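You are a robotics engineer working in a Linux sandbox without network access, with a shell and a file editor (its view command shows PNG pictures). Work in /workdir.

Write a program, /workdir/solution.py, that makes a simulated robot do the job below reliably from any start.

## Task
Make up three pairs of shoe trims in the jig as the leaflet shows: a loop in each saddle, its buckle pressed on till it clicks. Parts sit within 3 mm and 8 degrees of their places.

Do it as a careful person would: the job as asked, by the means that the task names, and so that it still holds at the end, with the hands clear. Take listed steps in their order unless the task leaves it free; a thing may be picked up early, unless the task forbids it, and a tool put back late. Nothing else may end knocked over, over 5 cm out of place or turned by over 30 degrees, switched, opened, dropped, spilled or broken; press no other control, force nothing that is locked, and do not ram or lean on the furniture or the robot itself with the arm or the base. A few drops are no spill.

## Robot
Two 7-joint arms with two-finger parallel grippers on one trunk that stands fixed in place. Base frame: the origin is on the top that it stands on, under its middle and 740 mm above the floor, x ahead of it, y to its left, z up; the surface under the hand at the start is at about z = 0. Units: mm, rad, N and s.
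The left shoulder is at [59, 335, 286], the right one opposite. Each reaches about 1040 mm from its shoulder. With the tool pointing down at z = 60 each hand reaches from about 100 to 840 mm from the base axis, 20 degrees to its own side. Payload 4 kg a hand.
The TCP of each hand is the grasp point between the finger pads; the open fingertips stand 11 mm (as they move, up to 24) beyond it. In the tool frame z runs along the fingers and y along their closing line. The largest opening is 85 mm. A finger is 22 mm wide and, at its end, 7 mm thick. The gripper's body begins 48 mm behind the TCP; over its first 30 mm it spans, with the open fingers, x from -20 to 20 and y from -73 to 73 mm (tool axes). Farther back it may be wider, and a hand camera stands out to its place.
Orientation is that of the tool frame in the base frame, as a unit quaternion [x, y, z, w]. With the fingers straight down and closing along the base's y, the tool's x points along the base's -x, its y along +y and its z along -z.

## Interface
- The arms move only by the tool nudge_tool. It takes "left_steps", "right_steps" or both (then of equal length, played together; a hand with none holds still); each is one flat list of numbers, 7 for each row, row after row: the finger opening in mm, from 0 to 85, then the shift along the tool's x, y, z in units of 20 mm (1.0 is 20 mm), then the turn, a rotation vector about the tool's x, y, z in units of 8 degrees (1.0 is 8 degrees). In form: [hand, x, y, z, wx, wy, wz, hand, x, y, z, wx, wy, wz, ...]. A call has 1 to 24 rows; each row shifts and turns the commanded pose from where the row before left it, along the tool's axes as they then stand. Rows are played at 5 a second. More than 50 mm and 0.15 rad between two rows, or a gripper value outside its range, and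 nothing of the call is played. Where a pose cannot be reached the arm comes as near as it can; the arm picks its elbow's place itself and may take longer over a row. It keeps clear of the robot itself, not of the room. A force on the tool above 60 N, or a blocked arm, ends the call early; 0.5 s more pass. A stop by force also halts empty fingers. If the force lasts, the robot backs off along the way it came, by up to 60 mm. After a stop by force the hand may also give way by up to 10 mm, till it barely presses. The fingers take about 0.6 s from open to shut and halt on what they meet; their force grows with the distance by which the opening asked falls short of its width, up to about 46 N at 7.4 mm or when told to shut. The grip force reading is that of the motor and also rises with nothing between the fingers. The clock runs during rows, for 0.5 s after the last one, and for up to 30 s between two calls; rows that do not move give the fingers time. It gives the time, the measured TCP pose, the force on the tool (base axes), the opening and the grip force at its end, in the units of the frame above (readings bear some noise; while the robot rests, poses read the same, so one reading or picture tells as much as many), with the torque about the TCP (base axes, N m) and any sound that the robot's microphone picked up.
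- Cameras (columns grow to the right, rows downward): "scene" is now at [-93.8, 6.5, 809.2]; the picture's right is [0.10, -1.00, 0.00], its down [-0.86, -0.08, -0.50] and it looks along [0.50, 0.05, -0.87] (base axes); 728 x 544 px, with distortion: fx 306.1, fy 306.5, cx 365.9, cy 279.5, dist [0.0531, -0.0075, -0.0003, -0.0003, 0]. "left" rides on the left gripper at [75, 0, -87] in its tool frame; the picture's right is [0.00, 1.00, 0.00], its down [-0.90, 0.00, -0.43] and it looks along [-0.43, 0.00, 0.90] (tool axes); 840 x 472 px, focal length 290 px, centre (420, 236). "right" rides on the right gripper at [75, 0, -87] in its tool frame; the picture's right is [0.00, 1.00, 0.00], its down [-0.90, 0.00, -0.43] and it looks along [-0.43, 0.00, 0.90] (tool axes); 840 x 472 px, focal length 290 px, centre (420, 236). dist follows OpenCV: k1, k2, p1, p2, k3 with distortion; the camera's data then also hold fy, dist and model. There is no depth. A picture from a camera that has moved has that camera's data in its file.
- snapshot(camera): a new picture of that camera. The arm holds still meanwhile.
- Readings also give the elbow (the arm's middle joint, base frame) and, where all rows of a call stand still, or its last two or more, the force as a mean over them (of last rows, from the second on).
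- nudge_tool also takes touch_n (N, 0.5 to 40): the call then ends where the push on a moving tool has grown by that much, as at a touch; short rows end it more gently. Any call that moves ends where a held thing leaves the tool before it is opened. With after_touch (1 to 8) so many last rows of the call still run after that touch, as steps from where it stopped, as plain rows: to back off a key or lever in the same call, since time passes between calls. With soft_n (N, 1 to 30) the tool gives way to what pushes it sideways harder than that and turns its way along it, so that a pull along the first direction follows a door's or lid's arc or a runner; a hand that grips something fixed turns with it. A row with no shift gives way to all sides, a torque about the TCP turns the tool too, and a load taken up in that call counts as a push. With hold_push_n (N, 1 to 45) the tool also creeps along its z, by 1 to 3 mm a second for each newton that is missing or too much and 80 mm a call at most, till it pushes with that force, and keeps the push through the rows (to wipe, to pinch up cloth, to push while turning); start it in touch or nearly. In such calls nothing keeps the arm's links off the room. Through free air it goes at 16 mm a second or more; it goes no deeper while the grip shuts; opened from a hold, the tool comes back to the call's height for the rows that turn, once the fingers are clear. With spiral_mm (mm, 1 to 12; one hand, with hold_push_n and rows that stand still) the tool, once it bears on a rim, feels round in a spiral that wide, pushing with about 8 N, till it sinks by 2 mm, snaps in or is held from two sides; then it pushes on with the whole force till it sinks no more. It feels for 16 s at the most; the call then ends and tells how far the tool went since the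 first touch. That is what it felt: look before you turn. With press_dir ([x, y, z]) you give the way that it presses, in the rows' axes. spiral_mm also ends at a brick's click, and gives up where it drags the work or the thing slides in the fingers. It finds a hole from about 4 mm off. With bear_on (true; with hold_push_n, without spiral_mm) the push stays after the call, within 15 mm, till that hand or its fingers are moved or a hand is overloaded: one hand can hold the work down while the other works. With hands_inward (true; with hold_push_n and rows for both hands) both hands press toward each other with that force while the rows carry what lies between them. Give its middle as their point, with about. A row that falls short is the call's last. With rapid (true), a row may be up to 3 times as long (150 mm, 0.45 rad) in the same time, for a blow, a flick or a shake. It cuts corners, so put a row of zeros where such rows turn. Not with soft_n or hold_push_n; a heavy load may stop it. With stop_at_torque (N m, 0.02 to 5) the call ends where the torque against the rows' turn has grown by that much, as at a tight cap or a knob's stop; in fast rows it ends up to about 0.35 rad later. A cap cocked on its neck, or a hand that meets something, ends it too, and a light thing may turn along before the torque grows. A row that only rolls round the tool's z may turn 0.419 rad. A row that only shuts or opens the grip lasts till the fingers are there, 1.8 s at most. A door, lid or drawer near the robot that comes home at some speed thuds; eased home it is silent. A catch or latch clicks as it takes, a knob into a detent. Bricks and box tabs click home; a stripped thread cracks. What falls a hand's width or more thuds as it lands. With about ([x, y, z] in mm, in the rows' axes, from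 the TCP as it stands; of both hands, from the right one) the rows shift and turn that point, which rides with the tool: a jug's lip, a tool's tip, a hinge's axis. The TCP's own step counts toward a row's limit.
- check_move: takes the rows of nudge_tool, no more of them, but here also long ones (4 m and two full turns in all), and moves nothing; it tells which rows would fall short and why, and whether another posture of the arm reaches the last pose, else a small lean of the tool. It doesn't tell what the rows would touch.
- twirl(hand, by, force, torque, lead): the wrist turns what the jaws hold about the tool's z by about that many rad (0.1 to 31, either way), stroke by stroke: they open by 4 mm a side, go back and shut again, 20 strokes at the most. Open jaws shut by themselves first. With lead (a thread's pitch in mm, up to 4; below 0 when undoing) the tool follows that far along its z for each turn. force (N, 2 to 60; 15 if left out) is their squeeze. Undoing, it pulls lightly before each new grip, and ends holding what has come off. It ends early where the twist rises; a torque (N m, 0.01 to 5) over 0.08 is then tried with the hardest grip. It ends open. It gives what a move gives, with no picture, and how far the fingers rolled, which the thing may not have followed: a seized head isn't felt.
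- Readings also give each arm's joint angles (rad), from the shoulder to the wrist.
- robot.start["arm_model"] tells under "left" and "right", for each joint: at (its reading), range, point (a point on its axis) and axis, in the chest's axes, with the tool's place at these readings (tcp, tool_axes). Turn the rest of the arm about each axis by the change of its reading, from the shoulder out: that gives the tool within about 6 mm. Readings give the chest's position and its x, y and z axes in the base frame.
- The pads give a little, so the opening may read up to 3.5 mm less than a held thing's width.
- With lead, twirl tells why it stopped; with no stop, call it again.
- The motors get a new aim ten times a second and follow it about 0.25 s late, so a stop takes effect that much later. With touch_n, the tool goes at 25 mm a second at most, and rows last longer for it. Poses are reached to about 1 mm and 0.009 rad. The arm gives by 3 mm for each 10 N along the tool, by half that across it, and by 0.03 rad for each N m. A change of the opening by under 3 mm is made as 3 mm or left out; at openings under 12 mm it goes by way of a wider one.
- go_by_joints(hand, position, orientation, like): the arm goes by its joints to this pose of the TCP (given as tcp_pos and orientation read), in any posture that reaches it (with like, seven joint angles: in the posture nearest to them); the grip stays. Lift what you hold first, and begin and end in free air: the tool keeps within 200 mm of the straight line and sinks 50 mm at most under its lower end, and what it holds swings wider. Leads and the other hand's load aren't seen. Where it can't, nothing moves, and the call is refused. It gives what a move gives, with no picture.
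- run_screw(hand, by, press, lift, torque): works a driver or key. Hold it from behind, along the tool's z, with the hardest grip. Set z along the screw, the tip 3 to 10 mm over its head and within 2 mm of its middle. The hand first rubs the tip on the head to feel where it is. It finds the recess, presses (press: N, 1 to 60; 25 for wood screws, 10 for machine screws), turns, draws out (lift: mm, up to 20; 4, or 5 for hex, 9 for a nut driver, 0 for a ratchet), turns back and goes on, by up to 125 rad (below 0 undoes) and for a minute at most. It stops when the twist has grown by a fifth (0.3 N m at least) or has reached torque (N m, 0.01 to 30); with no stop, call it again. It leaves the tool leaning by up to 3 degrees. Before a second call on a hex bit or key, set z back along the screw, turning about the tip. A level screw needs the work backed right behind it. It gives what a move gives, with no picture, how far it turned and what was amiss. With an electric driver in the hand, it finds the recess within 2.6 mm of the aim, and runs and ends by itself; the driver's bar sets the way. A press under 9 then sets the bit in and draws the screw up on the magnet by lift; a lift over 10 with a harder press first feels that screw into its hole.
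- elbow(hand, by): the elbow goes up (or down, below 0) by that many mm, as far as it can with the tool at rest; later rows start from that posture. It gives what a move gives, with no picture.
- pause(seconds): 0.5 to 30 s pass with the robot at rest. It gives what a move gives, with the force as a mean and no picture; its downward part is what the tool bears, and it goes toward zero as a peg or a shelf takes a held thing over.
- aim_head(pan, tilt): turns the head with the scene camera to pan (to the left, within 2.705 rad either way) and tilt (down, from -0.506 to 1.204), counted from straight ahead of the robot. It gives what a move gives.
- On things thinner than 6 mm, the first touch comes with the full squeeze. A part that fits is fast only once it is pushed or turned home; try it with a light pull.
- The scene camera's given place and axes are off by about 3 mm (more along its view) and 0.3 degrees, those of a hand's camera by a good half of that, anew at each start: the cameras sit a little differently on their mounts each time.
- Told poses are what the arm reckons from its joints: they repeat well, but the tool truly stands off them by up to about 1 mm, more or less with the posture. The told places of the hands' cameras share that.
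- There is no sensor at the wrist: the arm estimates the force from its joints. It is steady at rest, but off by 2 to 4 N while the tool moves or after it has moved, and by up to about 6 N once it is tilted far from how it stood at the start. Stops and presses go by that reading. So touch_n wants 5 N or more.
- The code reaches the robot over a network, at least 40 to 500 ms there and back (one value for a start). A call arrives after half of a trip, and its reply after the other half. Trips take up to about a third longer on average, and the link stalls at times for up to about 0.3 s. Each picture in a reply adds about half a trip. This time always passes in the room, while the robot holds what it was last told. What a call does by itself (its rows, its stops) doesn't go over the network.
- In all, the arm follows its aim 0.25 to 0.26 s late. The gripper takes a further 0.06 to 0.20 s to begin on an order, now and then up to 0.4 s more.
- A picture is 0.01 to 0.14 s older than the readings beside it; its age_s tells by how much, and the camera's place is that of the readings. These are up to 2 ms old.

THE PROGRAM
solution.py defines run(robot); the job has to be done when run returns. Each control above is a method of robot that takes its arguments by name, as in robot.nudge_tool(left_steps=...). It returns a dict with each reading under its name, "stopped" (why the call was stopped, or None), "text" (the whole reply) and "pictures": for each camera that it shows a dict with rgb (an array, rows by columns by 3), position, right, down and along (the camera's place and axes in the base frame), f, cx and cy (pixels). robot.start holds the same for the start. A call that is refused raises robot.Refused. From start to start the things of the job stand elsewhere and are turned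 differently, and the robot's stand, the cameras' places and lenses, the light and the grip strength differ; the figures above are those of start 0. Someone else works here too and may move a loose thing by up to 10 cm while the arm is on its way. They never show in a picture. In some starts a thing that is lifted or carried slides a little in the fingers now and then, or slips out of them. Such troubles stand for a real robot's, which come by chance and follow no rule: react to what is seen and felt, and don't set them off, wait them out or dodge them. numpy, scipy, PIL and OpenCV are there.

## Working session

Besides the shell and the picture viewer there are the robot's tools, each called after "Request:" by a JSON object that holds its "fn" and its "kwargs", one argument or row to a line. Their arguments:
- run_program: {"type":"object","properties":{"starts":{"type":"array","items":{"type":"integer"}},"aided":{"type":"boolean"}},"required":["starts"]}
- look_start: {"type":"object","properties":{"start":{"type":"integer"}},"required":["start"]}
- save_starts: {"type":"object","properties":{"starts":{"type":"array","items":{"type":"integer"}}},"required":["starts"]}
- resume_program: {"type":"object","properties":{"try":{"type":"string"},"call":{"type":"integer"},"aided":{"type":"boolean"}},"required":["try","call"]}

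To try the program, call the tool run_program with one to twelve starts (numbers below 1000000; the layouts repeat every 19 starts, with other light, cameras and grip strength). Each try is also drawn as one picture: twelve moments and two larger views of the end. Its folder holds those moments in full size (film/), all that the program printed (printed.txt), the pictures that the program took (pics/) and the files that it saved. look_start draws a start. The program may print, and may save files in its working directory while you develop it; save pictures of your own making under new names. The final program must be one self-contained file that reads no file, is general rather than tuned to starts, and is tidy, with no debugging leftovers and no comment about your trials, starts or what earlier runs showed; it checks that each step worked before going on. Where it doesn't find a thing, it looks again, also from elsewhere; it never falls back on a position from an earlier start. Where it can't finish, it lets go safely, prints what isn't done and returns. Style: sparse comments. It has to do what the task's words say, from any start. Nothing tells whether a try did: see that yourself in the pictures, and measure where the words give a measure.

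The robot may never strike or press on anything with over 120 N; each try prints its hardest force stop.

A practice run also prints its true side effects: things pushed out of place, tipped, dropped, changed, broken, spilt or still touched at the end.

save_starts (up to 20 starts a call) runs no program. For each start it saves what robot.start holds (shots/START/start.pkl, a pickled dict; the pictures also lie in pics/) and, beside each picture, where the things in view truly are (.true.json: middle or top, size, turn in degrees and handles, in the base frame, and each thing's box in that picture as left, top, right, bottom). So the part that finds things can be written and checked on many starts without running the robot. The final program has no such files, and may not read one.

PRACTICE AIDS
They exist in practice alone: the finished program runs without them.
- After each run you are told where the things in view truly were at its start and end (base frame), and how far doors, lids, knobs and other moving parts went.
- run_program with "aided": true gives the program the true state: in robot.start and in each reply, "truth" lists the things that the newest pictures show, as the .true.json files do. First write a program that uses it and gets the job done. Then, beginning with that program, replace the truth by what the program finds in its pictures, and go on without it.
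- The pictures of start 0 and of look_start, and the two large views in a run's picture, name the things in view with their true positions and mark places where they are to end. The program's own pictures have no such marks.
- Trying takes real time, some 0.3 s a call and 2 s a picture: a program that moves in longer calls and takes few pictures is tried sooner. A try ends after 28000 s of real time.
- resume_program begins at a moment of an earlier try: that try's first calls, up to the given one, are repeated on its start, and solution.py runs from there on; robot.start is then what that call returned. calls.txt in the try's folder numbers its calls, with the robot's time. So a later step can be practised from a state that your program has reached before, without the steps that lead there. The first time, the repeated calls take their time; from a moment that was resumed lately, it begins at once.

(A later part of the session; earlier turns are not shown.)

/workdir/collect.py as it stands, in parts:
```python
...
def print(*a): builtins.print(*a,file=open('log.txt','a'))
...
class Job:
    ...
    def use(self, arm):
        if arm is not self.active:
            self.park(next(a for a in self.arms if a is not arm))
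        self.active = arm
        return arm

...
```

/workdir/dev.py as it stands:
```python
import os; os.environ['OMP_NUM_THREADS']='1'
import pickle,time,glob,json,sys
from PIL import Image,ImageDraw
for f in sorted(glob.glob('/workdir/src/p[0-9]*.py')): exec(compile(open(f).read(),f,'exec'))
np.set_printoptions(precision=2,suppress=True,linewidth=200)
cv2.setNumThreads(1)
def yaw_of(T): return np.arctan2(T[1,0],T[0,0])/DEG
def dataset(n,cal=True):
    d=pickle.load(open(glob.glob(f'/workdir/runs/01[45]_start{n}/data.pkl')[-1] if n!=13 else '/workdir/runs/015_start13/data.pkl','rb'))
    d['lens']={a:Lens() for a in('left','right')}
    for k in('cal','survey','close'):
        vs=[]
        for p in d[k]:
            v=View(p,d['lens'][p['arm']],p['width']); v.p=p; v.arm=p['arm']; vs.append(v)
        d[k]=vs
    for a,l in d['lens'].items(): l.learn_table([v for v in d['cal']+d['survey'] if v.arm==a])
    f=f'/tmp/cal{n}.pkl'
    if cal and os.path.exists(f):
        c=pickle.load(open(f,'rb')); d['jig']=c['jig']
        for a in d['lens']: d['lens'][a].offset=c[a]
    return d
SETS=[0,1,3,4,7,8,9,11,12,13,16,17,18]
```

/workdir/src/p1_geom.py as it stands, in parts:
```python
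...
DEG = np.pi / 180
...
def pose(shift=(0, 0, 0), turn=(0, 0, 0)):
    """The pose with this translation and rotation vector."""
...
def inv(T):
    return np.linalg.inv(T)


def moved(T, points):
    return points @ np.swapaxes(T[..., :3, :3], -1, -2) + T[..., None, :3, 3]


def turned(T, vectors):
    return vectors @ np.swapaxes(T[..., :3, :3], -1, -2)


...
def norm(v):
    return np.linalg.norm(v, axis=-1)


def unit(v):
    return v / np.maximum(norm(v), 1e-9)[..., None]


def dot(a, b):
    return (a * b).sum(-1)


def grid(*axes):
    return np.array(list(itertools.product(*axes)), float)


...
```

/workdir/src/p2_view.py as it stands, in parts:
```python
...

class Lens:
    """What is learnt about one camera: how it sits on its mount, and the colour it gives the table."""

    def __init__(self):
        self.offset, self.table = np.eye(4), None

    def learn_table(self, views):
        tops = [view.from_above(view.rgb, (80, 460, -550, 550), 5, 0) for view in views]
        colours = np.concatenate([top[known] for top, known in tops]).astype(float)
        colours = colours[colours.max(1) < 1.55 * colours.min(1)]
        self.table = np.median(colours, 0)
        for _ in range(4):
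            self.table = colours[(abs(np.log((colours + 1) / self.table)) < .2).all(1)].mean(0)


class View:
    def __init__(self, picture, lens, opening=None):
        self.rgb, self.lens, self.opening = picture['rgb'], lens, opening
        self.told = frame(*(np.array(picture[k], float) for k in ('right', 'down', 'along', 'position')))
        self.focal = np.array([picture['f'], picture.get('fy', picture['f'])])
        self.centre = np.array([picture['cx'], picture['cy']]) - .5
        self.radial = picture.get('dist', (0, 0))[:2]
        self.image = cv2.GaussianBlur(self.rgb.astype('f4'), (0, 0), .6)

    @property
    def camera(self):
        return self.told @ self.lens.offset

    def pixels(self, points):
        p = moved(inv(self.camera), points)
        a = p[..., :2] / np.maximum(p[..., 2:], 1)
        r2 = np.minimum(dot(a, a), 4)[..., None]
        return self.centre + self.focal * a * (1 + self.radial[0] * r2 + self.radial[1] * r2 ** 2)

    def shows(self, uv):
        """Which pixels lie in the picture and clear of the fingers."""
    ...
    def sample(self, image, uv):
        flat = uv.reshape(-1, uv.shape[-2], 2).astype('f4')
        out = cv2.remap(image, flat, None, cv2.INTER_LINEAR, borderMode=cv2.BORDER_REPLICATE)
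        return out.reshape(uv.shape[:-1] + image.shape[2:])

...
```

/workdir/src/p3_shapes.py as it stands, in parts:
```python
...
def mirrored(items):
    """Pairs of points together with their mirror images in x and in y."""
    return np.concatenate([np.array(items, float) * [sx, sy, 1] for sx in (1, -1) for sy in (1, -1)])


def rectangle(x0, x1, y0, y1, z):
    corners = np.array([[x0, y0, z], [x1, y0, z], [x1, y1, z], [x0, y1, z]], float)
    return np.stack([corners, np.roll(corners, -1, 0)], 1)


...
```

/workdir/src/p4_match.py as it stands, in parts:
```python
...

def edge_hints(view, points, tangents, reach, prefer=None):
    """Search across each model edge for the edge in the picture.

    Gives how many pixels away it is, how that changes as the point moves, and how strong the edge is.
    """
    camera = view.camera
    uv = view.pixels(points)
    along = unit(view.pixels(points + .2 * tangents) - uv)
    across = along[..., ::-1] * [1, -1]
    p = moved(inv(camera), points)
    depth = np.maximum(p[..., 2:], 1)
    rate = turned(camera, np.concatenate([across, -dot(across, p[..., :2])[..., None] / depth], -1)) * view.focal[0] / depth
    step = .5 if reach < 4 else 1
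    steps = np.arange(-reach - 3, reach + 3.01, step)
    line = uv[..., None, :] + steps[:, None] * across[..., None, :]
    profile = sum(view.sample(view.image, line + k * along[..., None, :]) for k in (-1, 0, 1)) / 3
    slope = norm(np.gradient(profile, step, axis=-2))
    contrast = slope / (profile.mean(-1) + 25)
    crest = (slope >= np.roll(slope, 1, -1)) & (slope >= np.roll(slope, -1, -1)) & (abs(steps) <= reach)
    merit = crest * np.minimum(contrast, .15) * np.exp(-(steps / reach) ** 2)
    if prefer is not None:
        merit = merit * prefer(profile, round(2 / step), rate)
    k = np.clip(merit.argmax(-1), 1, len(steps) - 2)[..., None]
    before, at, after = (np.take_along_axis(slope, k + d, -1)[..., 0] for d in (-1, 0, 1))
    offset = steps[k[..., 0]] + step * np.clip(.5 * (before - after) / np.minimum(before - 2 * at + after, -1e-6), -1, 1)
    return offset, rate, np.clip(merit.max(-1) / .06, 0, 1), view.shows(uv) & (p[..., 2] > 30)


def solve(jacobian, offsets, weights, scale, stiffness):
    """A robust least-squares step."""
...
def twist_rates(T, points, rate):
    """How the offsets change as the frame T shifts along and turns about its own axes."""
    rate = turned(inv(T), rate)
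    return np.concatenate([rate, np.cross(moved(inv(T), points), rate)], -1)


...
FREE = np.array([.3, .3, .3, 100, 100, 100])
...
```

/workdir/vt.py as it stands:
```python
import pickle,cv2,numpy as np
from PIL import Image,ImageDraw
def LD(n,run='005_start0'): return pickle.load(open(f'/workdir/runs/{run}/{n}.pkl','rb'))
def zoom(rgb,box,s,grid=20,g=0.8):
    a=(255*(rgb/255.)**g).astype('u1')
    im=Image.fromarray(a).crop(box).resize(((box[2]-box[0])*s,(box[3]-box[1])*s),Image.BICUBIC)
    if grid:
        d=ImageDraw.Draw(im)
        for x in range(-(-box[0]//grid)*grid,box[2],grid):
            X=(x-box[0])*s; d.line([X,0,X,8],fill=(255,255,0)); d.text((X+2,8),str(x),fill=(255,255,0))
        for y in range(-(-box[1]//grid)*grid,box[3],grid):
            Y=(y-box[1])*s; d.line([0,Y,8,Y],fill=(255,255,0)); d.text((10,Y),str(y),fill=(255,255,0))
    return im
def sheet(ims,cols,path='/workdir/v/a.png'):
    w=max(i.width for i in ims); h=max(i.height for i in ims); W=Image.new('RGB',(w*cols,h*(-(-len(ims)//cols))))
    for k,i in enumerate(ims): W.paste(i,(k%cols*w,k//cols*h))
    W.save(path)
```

```bash
cd /workdir; cat > /tmp/a.py <<'E'
exec(open('/workdir/dev.py').read())
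d=dataset(1)
for t in d['things']: print(t)
for k in ('cal','survey','close'): print(k,len(d[k]))
E
python /tmp/a.py | cut -c1-330
```

```text
{'name': 'slotted loop', 'centre': [167.0, 132.0, 6.0], 'size': [66.0, 29.0, 12.0], 'yaw': 88.0, 'tilt': 178, 'foot_top_z': [-1.0, 13.0]}
{'name': 'slotted loop', 'centre': [208.0, 238.0, 9.0], 'size': [66.0, 29.0, 12.0], 'yaw': 158.0, 'tilt': 13, 'foot_top_z': [0.0, 18.0]}
{'name': 'slotted loop', 'centre': [353.0, 213.0, 12.0], 'size': [66.0, 29.0, 12.0], 'yaw': 179.0, 'tilt': 153, 'foot_top_z': [0.0, 25.0]}
{'name': 'slotted loop', 'centre': [168.0, 397.0, 6.0], 'size': [66.0, 29.0, 12.0], 'yaw': -167.0, 'tilt': 0, 'foot_top_z': [0.0, 12.0]}
{'name': 'slotted loop', 'centre': [443.0, 381.0, 6.0], 'size': [66.0, 29.0, 12.0], 'yaw': -35.0, 'tilt': 0, 'foot_top_z': [0.0, 12.0]}
{'name': 'slotted loop', 'centre': [206.0, 37.0, 18.0], 'size': [66.0, 29.0, 12.0], 'yaw': -92.0, 'tilt': 0, 'foot_top_z': [12.0, 24.0]}
{'name': 'pronged buckle', 'centre': [157.0, -175.0, 23.0], 'size': [56.0, 29.0, 9.0], 'yaw': -3.0, 'tilt': 0, 'foot_top_z': [18.0, 27.0]}
{'name': 'pronged buckle', 'centre': [249.0, -57.0, 23.0], 'size': [56.0, 29.0, 9.0], 'yaw': -2.0, 'tilt': 0, 'foot_top_z': [18.0, 27.0]}
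{'name': 'pronged buckle', 'centre': [160.0, -55.0, 23.0], 'size': [56.0, 29.0, 9.0], 'yaw': -1.0, 'tilt': 0, 'foot_top_z': [18.0, 27.0]}
{'name': 'pronged buckle', 'centre': [248.0, -116.0, 23.0], 'size': [56.0, 29.0, 9.0], 'yaw': 0.0, 'tilt': 0, 'foot_top_z': [18.0, 27.0]}
{'name': 'pronged buckle', 'centre': [158.0, -115.0, 23.0], 'size': [56.0, 29.0, 9.0], 'yaw': 1.0, 'tilt': 0, 'foot_top_z': [18.0, 27.0]}
{'name': 'pronged buckle', 'centre': [247.0, -176.0, 23.0], 'size': [56.0, 29.0, 9.0], 'yaw': 2.0, 'tilt': 0, 'foot_top_z': [18.0, 27.0]}
{'name': 'leaflet', 'centre': [529.0, 34.0, 133.0], 'size': [420.0, 193.0, 265.0], 'yaw': -91.0, 'tilt': 0, 'foot_top_z': [0.0, 265.0]}
{'name': 'buckle rest', 'centre': [203.0, -116.0, 9.0], 'size': [160.0, 190.0, 18.0], 'yaw': -91.0, 'tilt': 0, 'foot_top_z': [0.0, 18.0]}
{'name': 'loop rest', 'centre': [305.0, 320.0, 9.0], 'size': [160.0, 190.0, 18.0], 'yaw': -90.0, 'tilt': 0, 'foot_top_z': [0.0, 18.0]}
{'name': 'punch stand', 'centre': [330.0, 560.0, 22.0], 'size': [132.0, 84.0, 44.0], 'yaw': -90.0, 'tilt': 0, 'foot_top_z': [0.0, 44.0]}
{'name': 'gauge peg', 'centre': [355.0, 516.0, 45.0], 'size': [16.0, 16.0, 30.0], 'yaw': -90.0, 'tilt': 0, 'foot_top_z': [30.0, 60.0]}
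{'name': 'striker bar', 'centre': [435.0, 665.0, 5.0], 'size': [208.0, 30.0, 10.0], 'yaw': -91.0, 'tilt': 0, 'foot_top_z': [0.0, 10.0]}
{'name': 'leather swatch', 'centre': [357.0, -550.0, 19.0], 'size': [115.0, 50.0, 3.0], 'yaw': -90.0, 'tilt': 0, 'foot_top_z': [17.0, 20.0]}
{'name': 'leather swatch', 'centre': [201.0, -550.0, 19.0], 'size': [141.0, 50.0, 3.0], 'yaw': -90.0, 'tilt': 0, 'foot_top_z': [17.0, 20.0]}
{'name': 'leather swatch', 'centre': [123.0, -550.0, 19.0], 'size': [102.0, 50.0, 3.0], 'yaw': -90.0, 'tilt': 0, 'foot_top_z': [17.0, 20.0]}
{'name': 'leather swatch', 'centre': [279.0, -550.0, 19.0], 'size': [76.0, 50.0, 3.0], 'yaw': -90.0, 'tilt': 0, 'foot_top_z': [17.0, 20.0]}
{'name': 'wide hole punch', 'centre': [305.0, 516.0, 34.0], 'size': [14.0, 14.0, 57.0], 'yaw': -90.0, 'tilt': 0, 'foot_top_z': [5.0, 62.0]}
{'name': 'fine hole punch', 'centre': [355.0, 560.0, 34.0], 'size': [14.0, 14.0, 57.0], 'yaw': -90.0, 'tilt': 0, 'foot_top_z': [5.0, 62.0]}
{'name': 'gauge peg', 'centre': [305.0, 560.0, 45.0], 'size': [16.0, 16.0, 30.0], 'yaw': -90.0, 'tilt': 0, 'foot_top_z': [30.0, 60.0]}
{'name': 'knurled nut', 'centre': [235.0, 525.0, 8.0], 'size': [30.0, 30.0, 15.0], 'yaw': -90.0, 'tilt': 0, 'foot_top_z': [0.0, 15.0]}
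cal 8
survey 10
close 16
```

```bash
cd /workdir; cat > /tmp/a.py <<'E'
exec(open('/workdir/dev.py').read())
from vt import sheet
d=dataset(1)
sheet([Image.fromarray(v.rgb) for v in d['survey'][:2]+d['survey'][4:8]],2)
E
python /tmp/a.py
```

```text
(no output)
```

View /workdir/v/a.png

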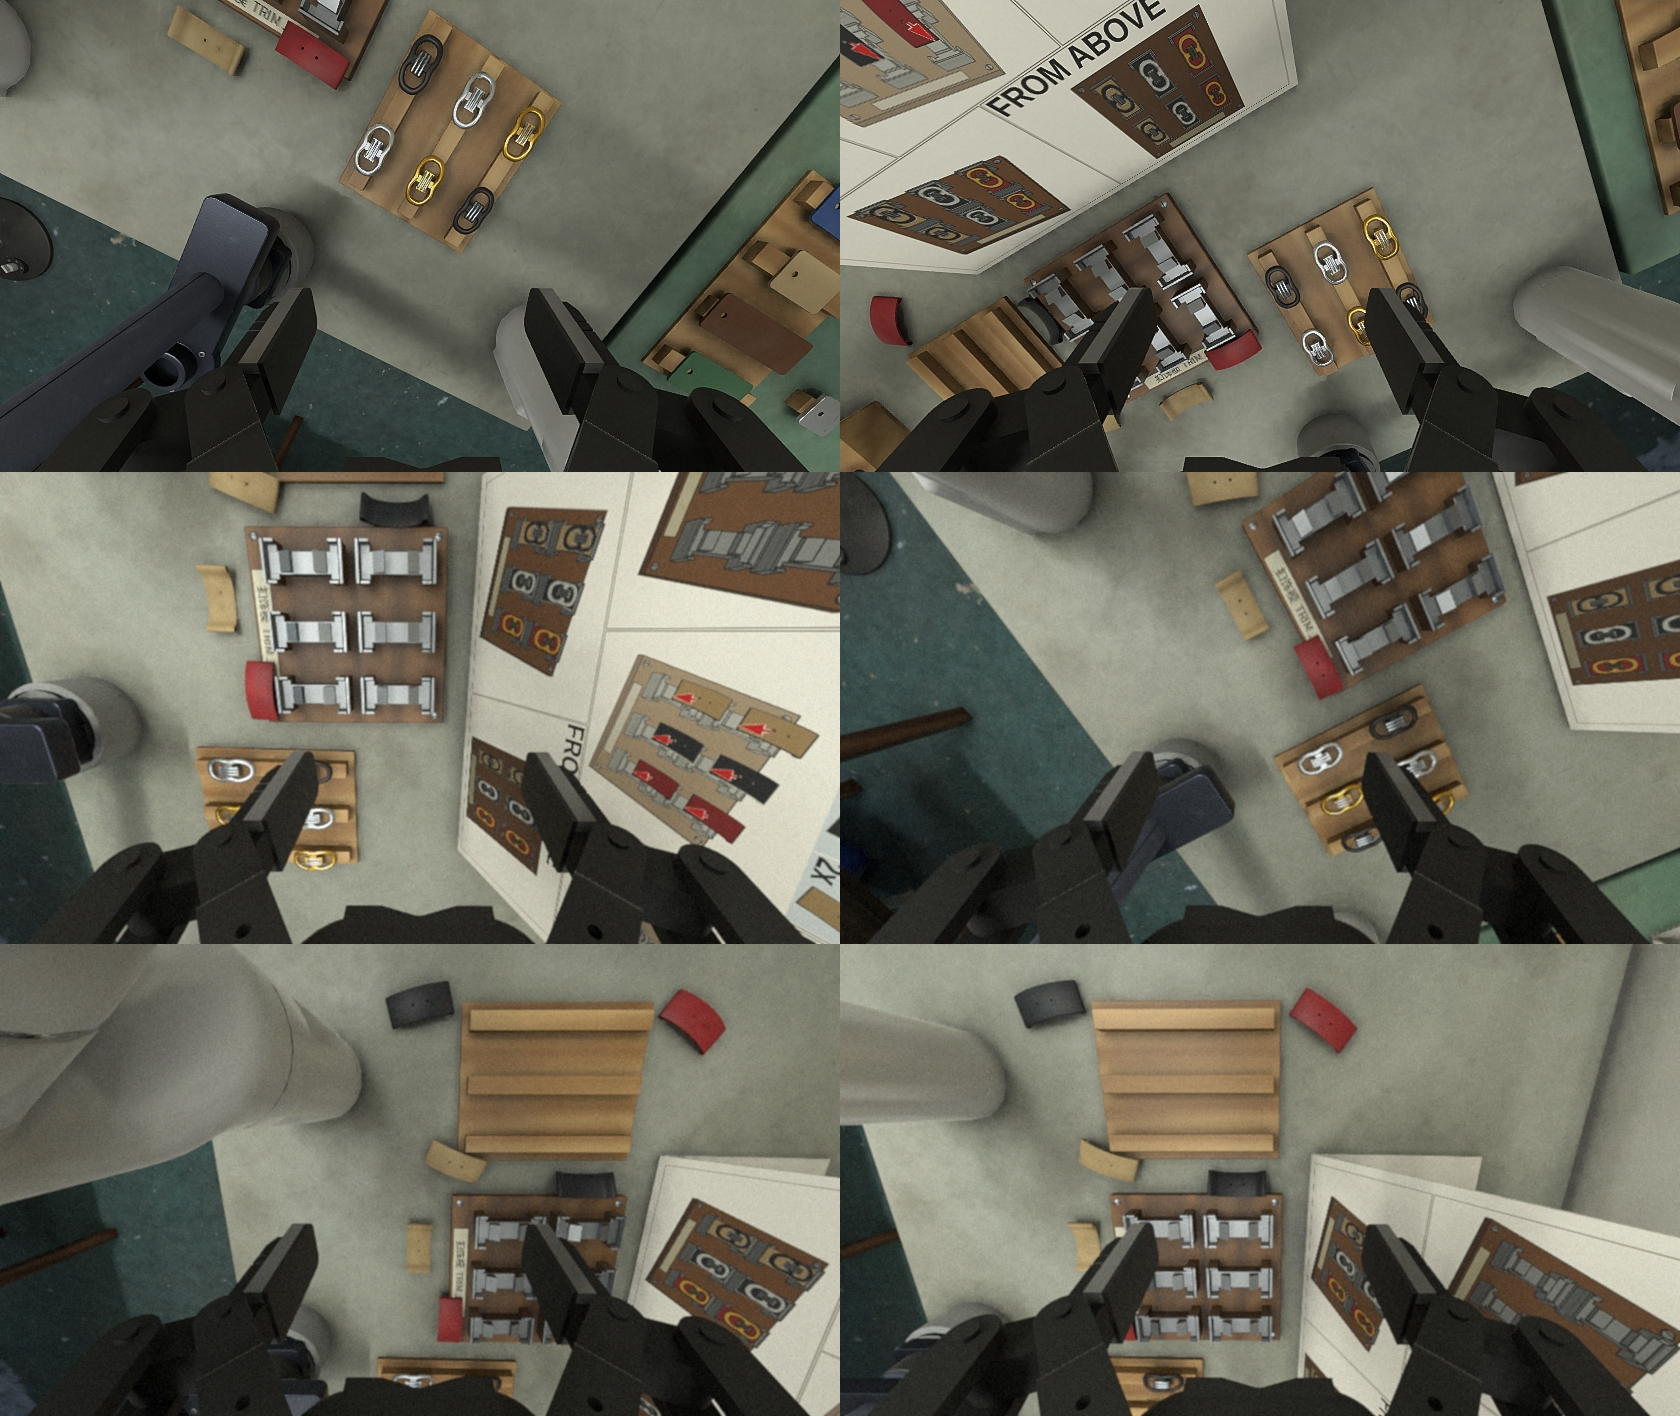

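```bash
cd /workdir; cat > /tmp/a.py <<'E'
exec(open('/workdir/dev.py').read())
import matplotlib; matplotlib.use('Agg'); import matplotlib.pyplot as plt
fig,ax=plt.subplots(2,2,figsize=(16,13))
rng=np.random.default_rng(0)
def feat(c,l): 
    g=np.log((c+3)/l.table); return np.stack([g[...,0]-g[...,1],g[...,1]-g[...,2],g[...,1]],-1)
for n in SETS:
    d=dataset(n)
    for v in d['close']+d['survey']:
        for t in d['things']:
            T=pose(t['centre'],Z*t['yaw']*DEG)
            if t['name']=='slotted loop':
                P=grid((-22,-13,0,13,22),(-8,0,8),(0,)); P[:,2]=(6-6.2*(P[:,0]/30)**2)*(1 if t['tilt']<90 else -1); k=0
            elif t['name'] in('loop rest',):
                P=np.c_[rng.uniform(-70,70,40),rng.uniform(-85,85,40),np.full(40,3)]; k=1
            else: continue
            uv=v.pixels(moved(T,P))
            ok=v.shows(uv)&(norm(v.camera[:3,3]-t['centre'])<380)
            if ok.mean()<.9: continue
            c=v.sample(v.image,uv)[ok]; f=feat(c,v.lens)
            col=np.clip(c/v.lens.table*.6,0,1)
            ax[k,0].scatter(f[:,0],f[:,1],c=col,s=4); ax[k,1].scatter(f[:,0],f[:,2],c=col,s=4)
for k in(0,1):
    ax[k,0].set(xlim=(-.3,1.6),ylim=(-.4,1.1)); ax[k,1].set(xlim=(-.3,1.6),ylim=(-2.3,.6)); ax[k,0].grid(); ax[k,1].grid()
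plt.tight_layout(); plt.savefig('v/a.png',dpi=85)
E
python /tmp/a.py
```

```text
Traceback (most recent call last):
  File "/tmp/a.py", line 2, in <module>
    import matplotlib; matplotlib.use('Agg'); import matplotlib.pyplot as plt
    ^^^^^^^^^^^^^^^^^
ModuleNotFoundError: No module named 'matplotlib'
```

View /workdir/v/a.png

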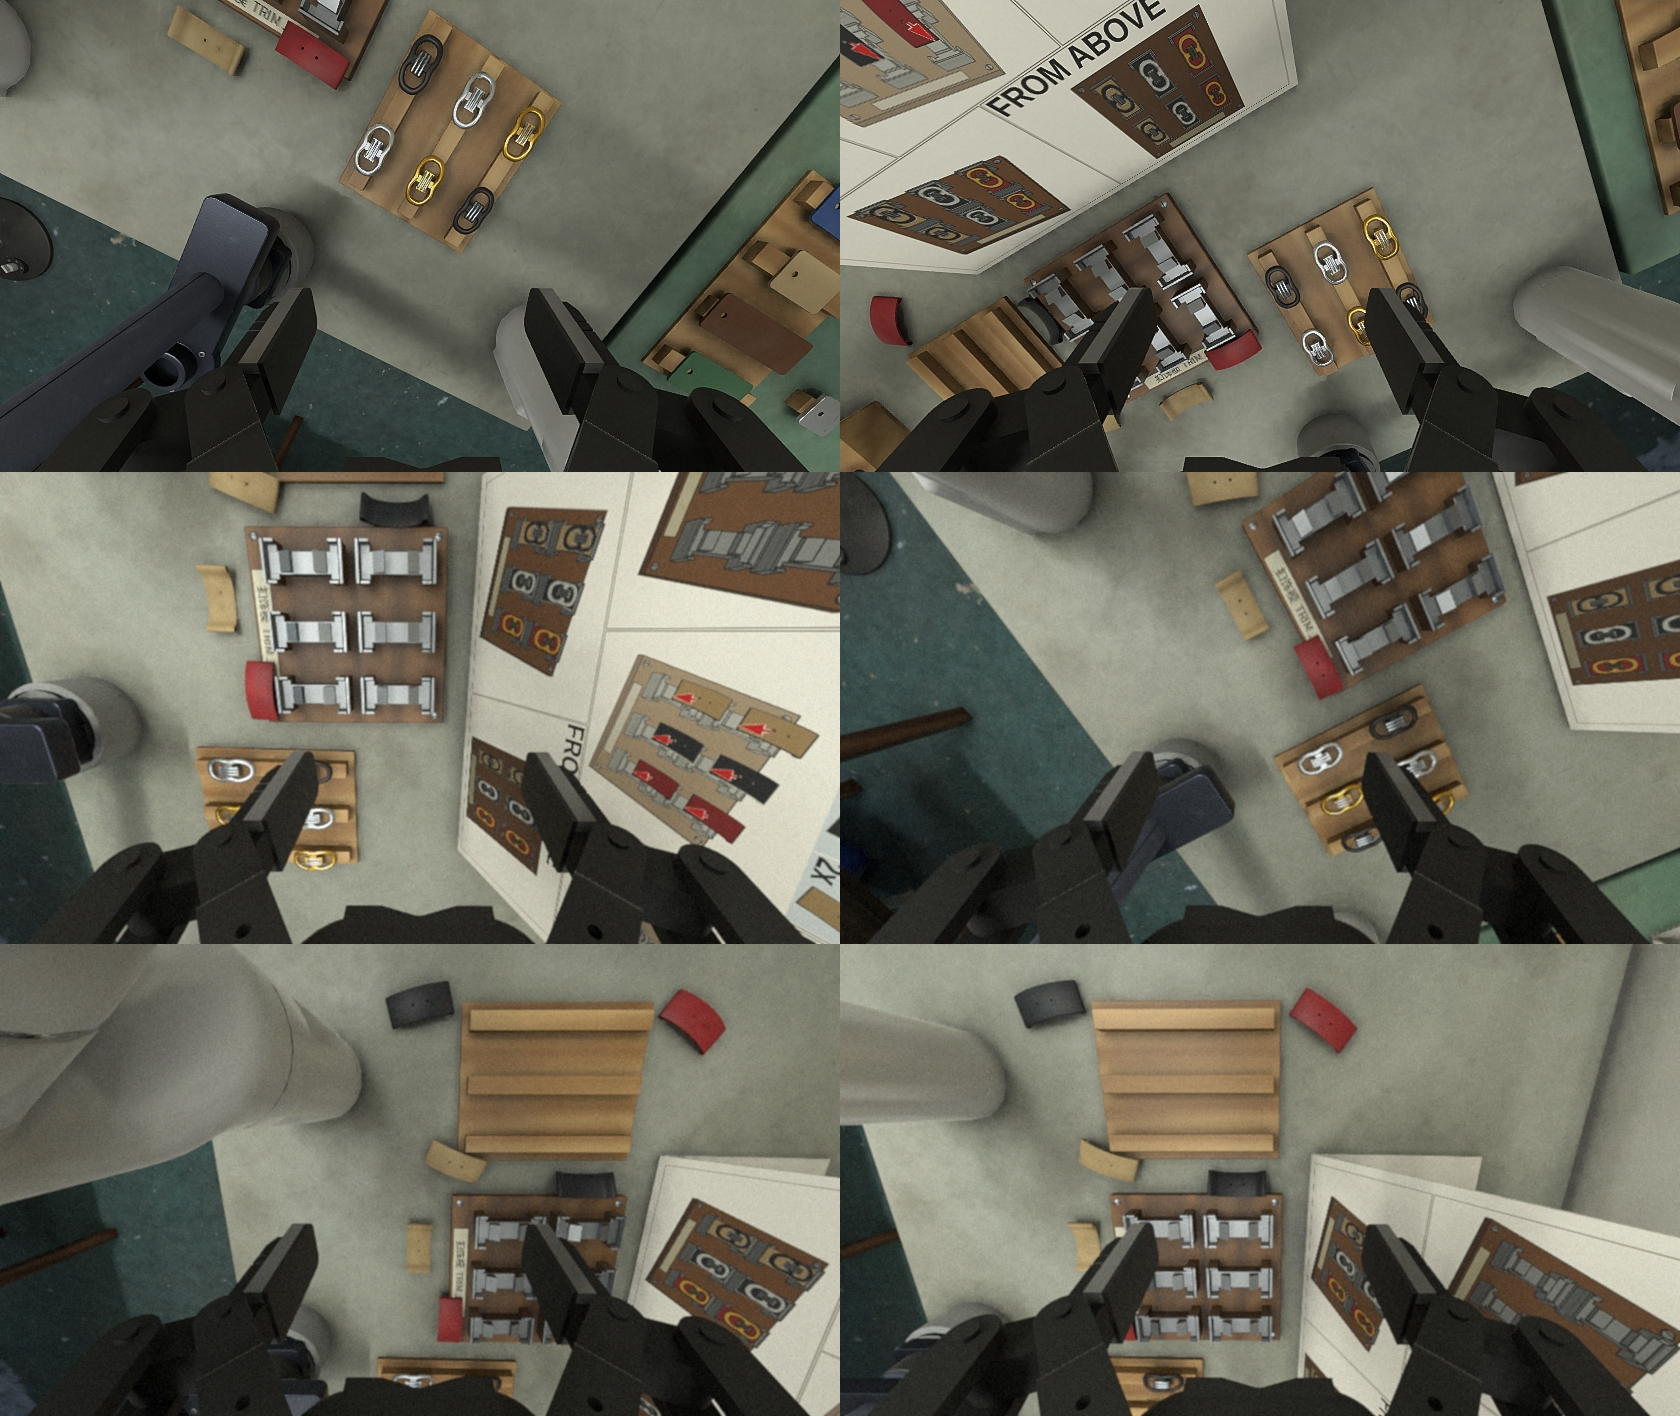

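```bash
cd /workdir; cat >> vt.py <<'E'
class Plot:
    def __init__(s,xl,yl,size=(560,440),step=.2):
        s.xl,s.yl,s.size=xl,yl,size; s.im=Image.new('RGB',size,'white'); s.d=ImageDraw.Draw(s.im)
        for x in np.arange(np.ceil(xl[0]/step)*step,xl[1],step):
            u=s.uv(x,0)[0]; s.d.line([u,0,u,size[1]],fill=(220,220,220)); s.d.text((u+1,0),'%.1f'%x,fill='black')
        for y in np.arange(np.ceil(yl[0]/step)*step,yl[1],step):
            v=s.uv(0,y)[1]; s.d.line([0,v,size[0],v],fill=(220,220,220)); s.d.text((0,v),'%.1f'%y,fill='black')
    def uv(s,x,y): return (x-s.xl[0])/(s.xl[1]-s.xl[0])*s.size[0],(s.yl[1]-y)/(s.yl[1]-s.yl[0])*s.size[1]
    def dots(s,x,y,c):
        c=np.broadcast_to(c,(len(x),3))
        for a,b,k in zip(*s.uv(x,y),c): s.d.rectangle([a,b,a+1,b+1],fill=tuple(int(i) for i in k))
E
cat > /tmp/a.py <<'E'
exec(open('/workdir/dev.py').read())
from vt import *
A=Plot((-.3,1.6),(-.4,1.1),(700,600)); B=Plot((-.3,1.6),(-2.3,.6),(700,600))
rng=np.random.default_rng(0)
def feat(c,l): 
    g=np.log((c+3)/l.table); return np.stack([g[...,0]-g[...,1],g[...,1]-g[...,2],g[...,1]],-1)
for n in SETS:
    d=dataset(n)
    for v in d['close']+d['survey']:
        for t in d['things']:
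            T=pose(t['centre'],Z*t['yaw']*DEG)
            if t['name']=='slotted loop':
                P=grid((-22,-13,0,13,22),(-8,0,8),(0,)); P[:,2]=(6-6.2*(P[:,0]/30)**2)*(1 if t['tilt']<90 else -1); k=0
            elif t['name'] in('loop rest',):
                P=np.c_[rng.uniform(-70,70,30),rng.uniform(-85,85,30),np.full(30,3)]; k=1
                L=np.array([t['centre'][:2] for t in d['things'] if t['name']=='slotted loop'])
                P=P[norm(moved(T,P)[:,None,:2]-L).min(1)>45]
            else: continue
            uv=v.pixels(moved(T,P))
            ok=v.shows(uv)&(norm(v.camera[:3,3]-t['centre'])<380)
            if not len(ok) or ok.mean()<.9: continue
            c=v.sample(v.image,uv)[ok]; f=feat(c,v.lens)
            col=np.clip(c/v.lens.table*.6,0,1)*255 if k==0 else (0,120,255)
            A.dots(f[:,0],f[:,1],col); B.dots(f[:,0],f[:,2],col)
sheet([A.im,B.im],2)
E
python /tmp/a.py
```

```text
(no output)
```

View /workdir/v/a.png

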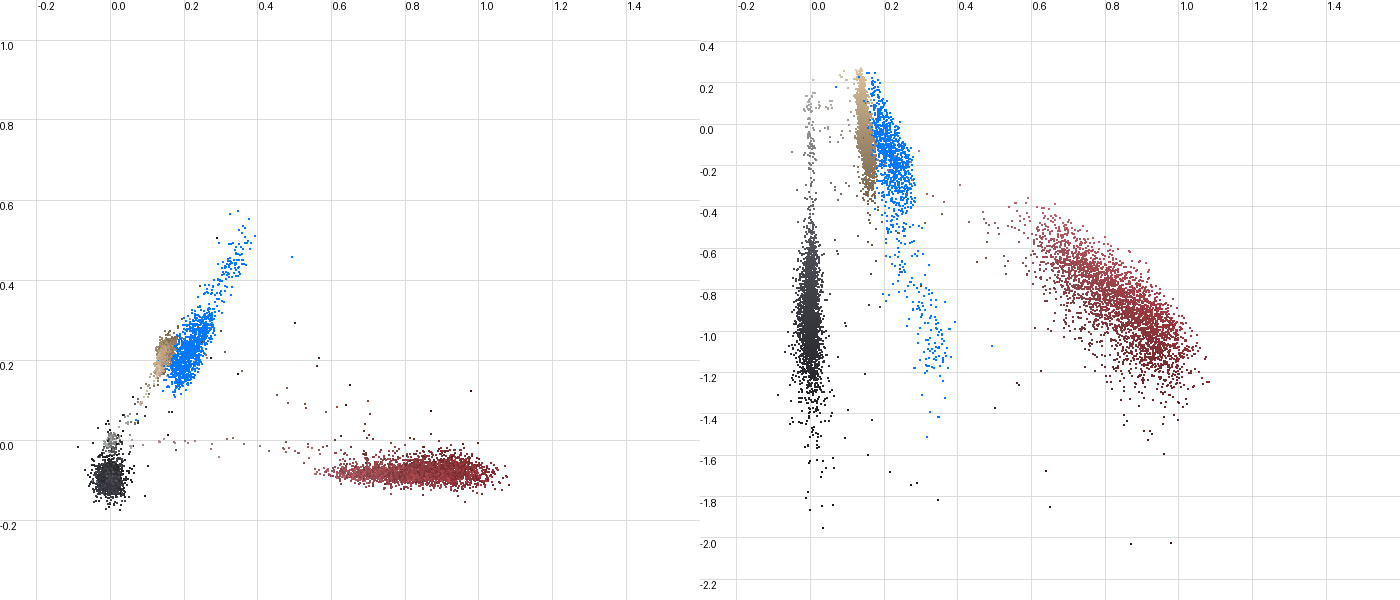

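```bash
cd /workdir; cat > /tmp/a.py <<'E'
exec(open('/workdir/dev.py').read())
from vt import *
A=Plot((-.3,.8),(-.4,1.8),(500,500)); B=Plot((-.4,1.8),(-2.3,.8),(500,500))
def feat(c,l): 
    g=np.log((c+3)/l.table); return np.stack([g[...,0]-g[...,1],g[...,1]-g[...,2],g[...,1]],-1)
K=np.array([(25.1,0),(24.45,4.5),(21,8.6),(15,11.2),(9,11.95),(4,11.17)]); K=np.c_[K,3.4-4.65*(K[:,0]/25)**2]; K=mirrored(K)
ims=[]
for n in SETS:
    d=dataset(n)
    for v in d['close']:
        for t in d['things']:
            T=pose(np.array(t['centre'])-[0,0,.35],Z*t['yaw']*DEG)
            if t['name']!='pronged buckle': continue
            uv=v.pixels(moved(T,K))
            ok=v.shows(uv)&(norm(v.camera[:3,3]-t['centre'])<260)
            if not len(ok) or ok.mean()<.9: continue
            c=v.sample(v.image,uv)[ok]; f=feat(c,v.lens)
            col=np.clip(c/v.lens.table*.45,0,1)*255
            A.dots(f[:,0],f[:,1],col); B.dots(f[:,1],f[:,2],col)
    v=[v for v in d['close'] if abs(v.p['target'][2]-23)<.5 and v.arm=='right'][-1]; u=v.pixels(v.p['target'][None])[0].astype(int)
    ims.append(zoom(v.rgb,(u[0]-55,u[1]-55,u[0]+55,u[1]+55),2,0,1))
sheet(ims[:12],6,'v/b.png'); W=Image.new('RGB',(1320,940)); W.paste(A.im,(0,0)); W.paste(B.im,(520,0)); W.paste(Image.open('v/b.png'),(0,500)); W.save('v/a.png')
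E
python /tmp/a.py
```

```text
(no output)
```

View /workdir/v/a.png

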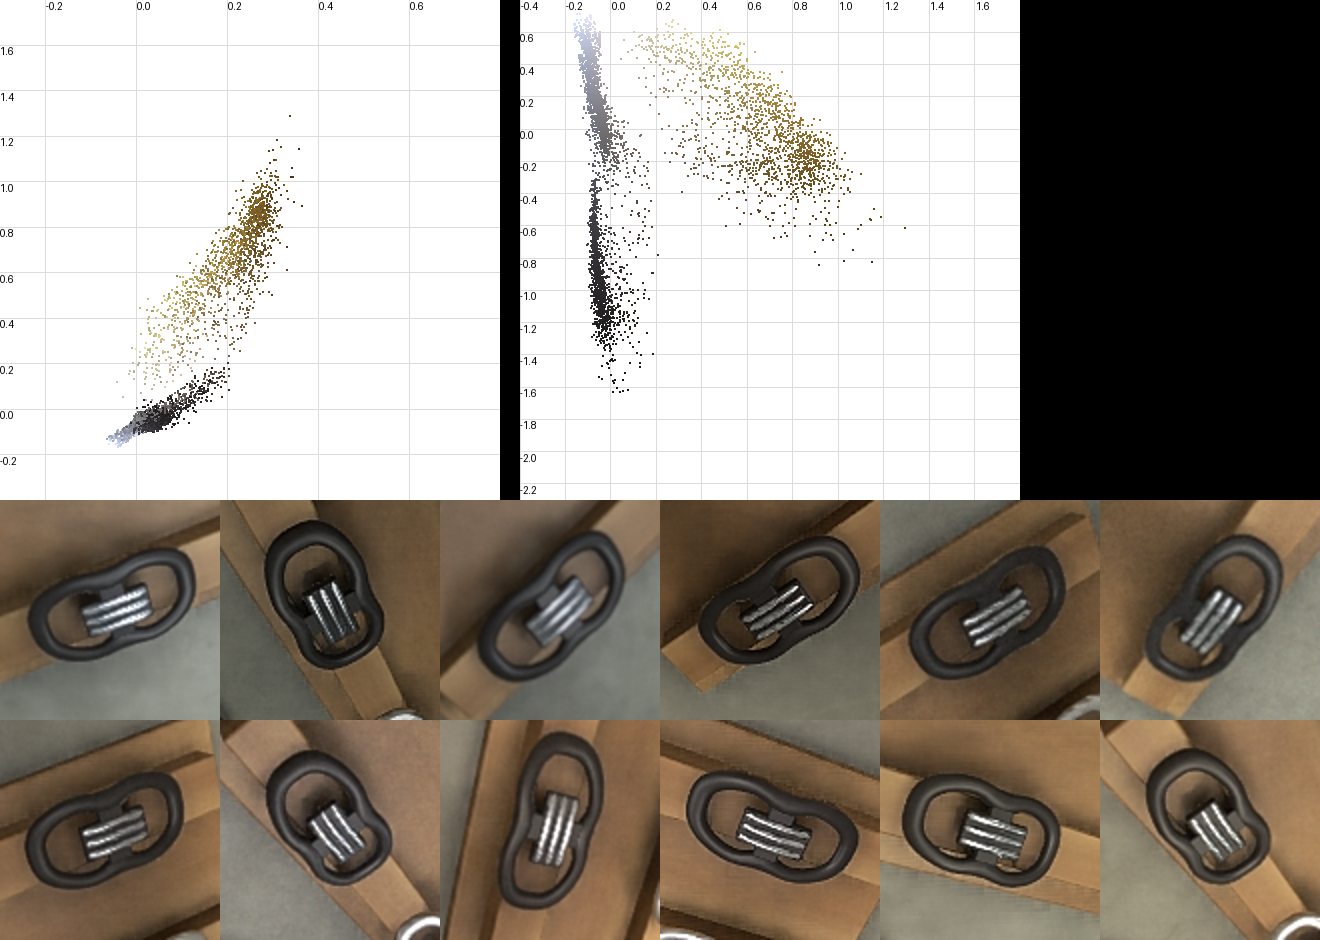

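```bash
cd /workdir; cat >> src/p3_shapes.py <<'E'


class Part:
    """A small part, recognised by the outline of its rims. Its length lies along x and its face looks along z.

    Each rim point has a tangent, an outward direction, and a cross-section: half width, half height and rounding.
    """

    def __init__(self, name, rims, face, hull):
        self.name, self.face, self.hull = name, face, hull
        self.points, self.tangents, self.outward, self.sections = (np.concatenate([np.broadcast_to(rim[k], rim[0].shape) for rim in rims])
                                                                   for k in range(4))
        self.tangents = unit(self.tangents)
        self.outward = unit(self.outward - dot(self.outward, self.tangents)[:, None] * self.tangents)
        self.upward = np.cross(self.tangents, self.outward)

    def outline(self, eye):
        """The outline as seen from there, with tangents that all run the same way round."""
        normal = unit(np.cross(self.tangents, eye - self.points))
        side = np.sign(dot(normal, self.outward))[..., None]
        normal = normal * side
        wide, high, round_ = self.sections.T[..., None]
        points = self.points + wide * self.outward + high * np.sign(dot(normal, self.upward))[..., None] * self.upward + round_ * normal
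        return points, self.tangents * side, np.ones(points.shape[:-1], bool)


def loop_arch(x, y=0, lower=0):
    x, y = np.broadcast_arrays(x, y)
    return np.stack([x, y, 6 - 6.2 * (x / 30) ** 2 - .4 * (x / 30) ** 4 - lower], -1)


def loop_shape():
    x = np.linspace(-29, 29, 17)
    sides = [(loop_arch(x, s * 14.52, 1.35), loop_arch(x + .1) - loop_arch(x), s * Y, (0, 1.3, 0)) for s in (1, -1)]
    ends = [(grid((s * 30.3,), np.linspace(-12, 12, 8), (-3.4,)), Y, s * X, (0, 0, 2.5)) for s in (1, -1)]
    face = loop_arch(*grid(np.linspace(-26, 26, 7), (-10, -4, 4, 10)).T, 1.3)
    hull = np.concatenate([loop_arch(*grid(np.linspace(-30, 30, 13), (-14.5, 0, 14.5)).T), grid((-32.8, 32.8), (-14.5, 0, 14.5), (-3.4,)),
                           grid((-30.3, 30.3), (-14.5, 0, 14.5), (-6,))])
    return Part('loop', sides + ends, face, hull)


def buckle_shape():
    knots = np.array([(25.1, 0), (24.45, 4.5), (21, 8.6), (15, 11.2), (9, 11.95), (4, 11.17), (0, 11)])
    knots = np.concatenate([knots, knots[-2::-1] * [-1, 1]])
    curve = CubicSpline(np.arange(25), np.concatenate([knots, knots[-2::-1] * [1, -1]]), bc_type='periodic')

    def ring(u):
        return np.column_stack([curve(u), 1.5 - 4.65 * (curve(u)[:, 0] / 25) ** 2])

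    u = np.arange(.3, 24, .6)
    centre, tangents = ring(u), unit(ring(u + .01) - ring(u - .01))
    outward, inner = np.cross(tangents, Z), abs(centre[:, 0]) > 11
    rims = [(centre, tangents, outward, (.35, 0, 2.15)), (centre[inner], tangents[inner], -outward[inner], (.35, 0, 2.15))]
    hull = np.concatenate([centre + 2.5 * outward, centre + 2.3 * Z, centre - 1.5 * Z, grid((-7.4, 7.4), (0,), (-3.7, 4.5))])
    return Part('buckle', rims, centre + Z, hull)


LOOP, BUCKLE = loop_shape(), buckle_shape()
E
python - <<'E'
import re
s=open('/workdir/src/p2_view.py').read()
s=s.replace('''class Lens:''','''def within(value, low, high, soft):
    return np.clip(np.minimum(value - low, high - value) / soft + .5, 0, 1)


# Each colour is a range of redness, yellowness and lightness, as logarithms and relative to the table.
COLOURS = {
    'red': lambda r, y, l: within(r, .42, 9, .2) * within(y, -9, .2, .15),
    'tan': lambda r, y, l: within(r - .35 * y, .02, .1, .03) * within(y, .11, .36, .06) * within(l, -.8, 9, .2),
    'black': lambda r, y, l: within(r, -.1, .12, .08) * within(y, -.25, .06, .1) * within(l, -9, -.35, .25),
    'gold': lambda r, y, l: within(y - 1.3 * r, .16, 9, .12) * within(r, -.03, .45, .05),
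    'silver': lambda r, y, l: within(r, -.12, .1, .06) * within(y - .3 * r, -.25, -.025, .04) * within(l, -.35, 9, .25),
    'table': lambda r, y, l: within(r, -.06, .06, .03) * within(y, -.05, .07, .03) * within(l, -.6, .45, .2),
}


class Lens:''')
s=s.replace('''(0, 0), .6)

''','''(0, 0), .6)
        self.likenesses = {}

    def likeness(self, colour):
        if colour not in self.likenesses:
            r, g, b = np.moveaxis(np.log((self.image + 3) / self.lens.table.astype('f4')), -1, 0)
            self.likenesses[colour] = COLOURS[colour](r - g, g - b, g)
        return self.likenesses[colour]

''')
open('/workdir/src/p2_view.py','w').write(s)
s=open('/workdir/src/p4_match.py').read()
s=s.replace('reach, prefer=None):','reach, colour=None):')
s=s.replace('''    if prefer is not None:
        merit = merit * prefer(profile, round(2 / step), rate)
''','''    if colour:
        like, k = view.sample(view.likeness(colour), line), round(1.5 / step)
        merit = merit * (.15 + .85 * np.clip(np.roll(like, k, -1) - .6 * np.roll(like, -k, -1), 0, 1))
''')
s+='''

def refine(shape, views, poses, reaches, stiffness=FREE, colour=None):
    """Pull each of the poses onto the edges in the views. Gives them with the share of edges that agree."""
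    for reach in reaches:
        found = []
        for view in views:
            points, tangents, visible = shape.outline(moved(inv(poses), view.camera[None, :3, 3]))
            points = moved(poses, points)
            offset, rate, strength, shown = edge_hints(view, points, turned(poses, tangents), reach, colour)
            found.append((twist_rates(poses, points, rate), offset, strength * visible * shown, visible * shown))
        rates, offsets, weights, counted = (np.concatenate(column, 1) for column in zip(*found))
        step = solve(rates, offsets, weights, reach / 3, stiffness)
        poses = poses @ pose(step[:, :3], step[:, 3:])
    agree = weights * np.exp(-((offsets - dot(rates, step[:, None])) / .8) ** 2)
    return poses, agree.sum(1) / np.maximum(counted.sum(1), .6 * len(shape.points))
'''
open('/workdir/src/p4_match.py','w').write(s)
E
cat >> dev.py <<'E'
def draw(v,shape,T,r=60,s=3,txt='',centre=None,col=(0,255,0)):
    u=v.pixels(T[None,:3,3] if centre is None else np.array([centre],float))[0].astype(int)
    im=Image.fromarray(v.rgb).crop((u[0]-r,u[1]-r,u[0]+r,u[1]+r)).resize((2*r*s,2*r*s),Image.BICUBIC); dr=ImageDraw.Draw(im)
    P,_,vis=shape.outline(moved(inv(T),v.camera[None,:3,3])); uv=(v.pixels(moved(T,P))[vis]-u+r+.5)*s
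    for a,b in uv: dr.rectangle([a-.5,b-.5,a+.5,b+.5],fill=col)
    dr.text((2,2),txt,fill=(255,255,0)); return im
def tilt_of(T): return np.degrees(np.arccos(np.clip(T[2,2],-1,1)))
def closeups(d):
    out={}
    for v in d['close']: out.setdefault(tuple(v.p['target']),[]).append(v)
    return [(next(t for t in d['things'] if tuple(t['centre'])==k),vs) for k,vs in out.items()]
E
cat > /tmp/a.py <<'E'
exec(open('/workdir/dev.py').read())
d=dataset(0); t,V=closeups(d)[0]; print(t)
T=pose(t['centre'],Z*t['yaw']*DEG); v=V[0]
P,D,_=LOOP.outline(moved(inv(T),v.camera[None,:3,3])); o,rate,s,sh=edge_hints(v,moved(T,P),turned(T,D),3)
print(dot(turned(inv(T),rate),LOOP.outward))
E
python /tmp/a.py
```

```text
{'name': 'pronged buckle', 'centre': [203.0, -307.0, 23.0], 'size': [56.0, 29.0, 9.0], 'yaw': -12.0, 'tilt': 0, 'foot_top_z': [18.0, 27.0]}
[-1.61 -1.62 -1.63 -1.64 -1.64 -1.65 -1.65 -1.65 -1.65 -1.65 -1.64 -1.63 -1.63 -1.61 -1.6  -1.59 -1.57 -1.74 -1.75 -1.76 -1.77 -1.78 -1.78 -1.78 -1.78 -1.78 -1.78 -1.77 -1.76 -1.75 -1.74 -1.73 -1.71
 -1.7  -1.57 -1.57 -1.56 -1.55 -1.55 -1.54 -1.53 -1.53 -1.65 -1.65 -1.64 -1.63 -1.62 -1.62 -1.61 -1.6 ]
```

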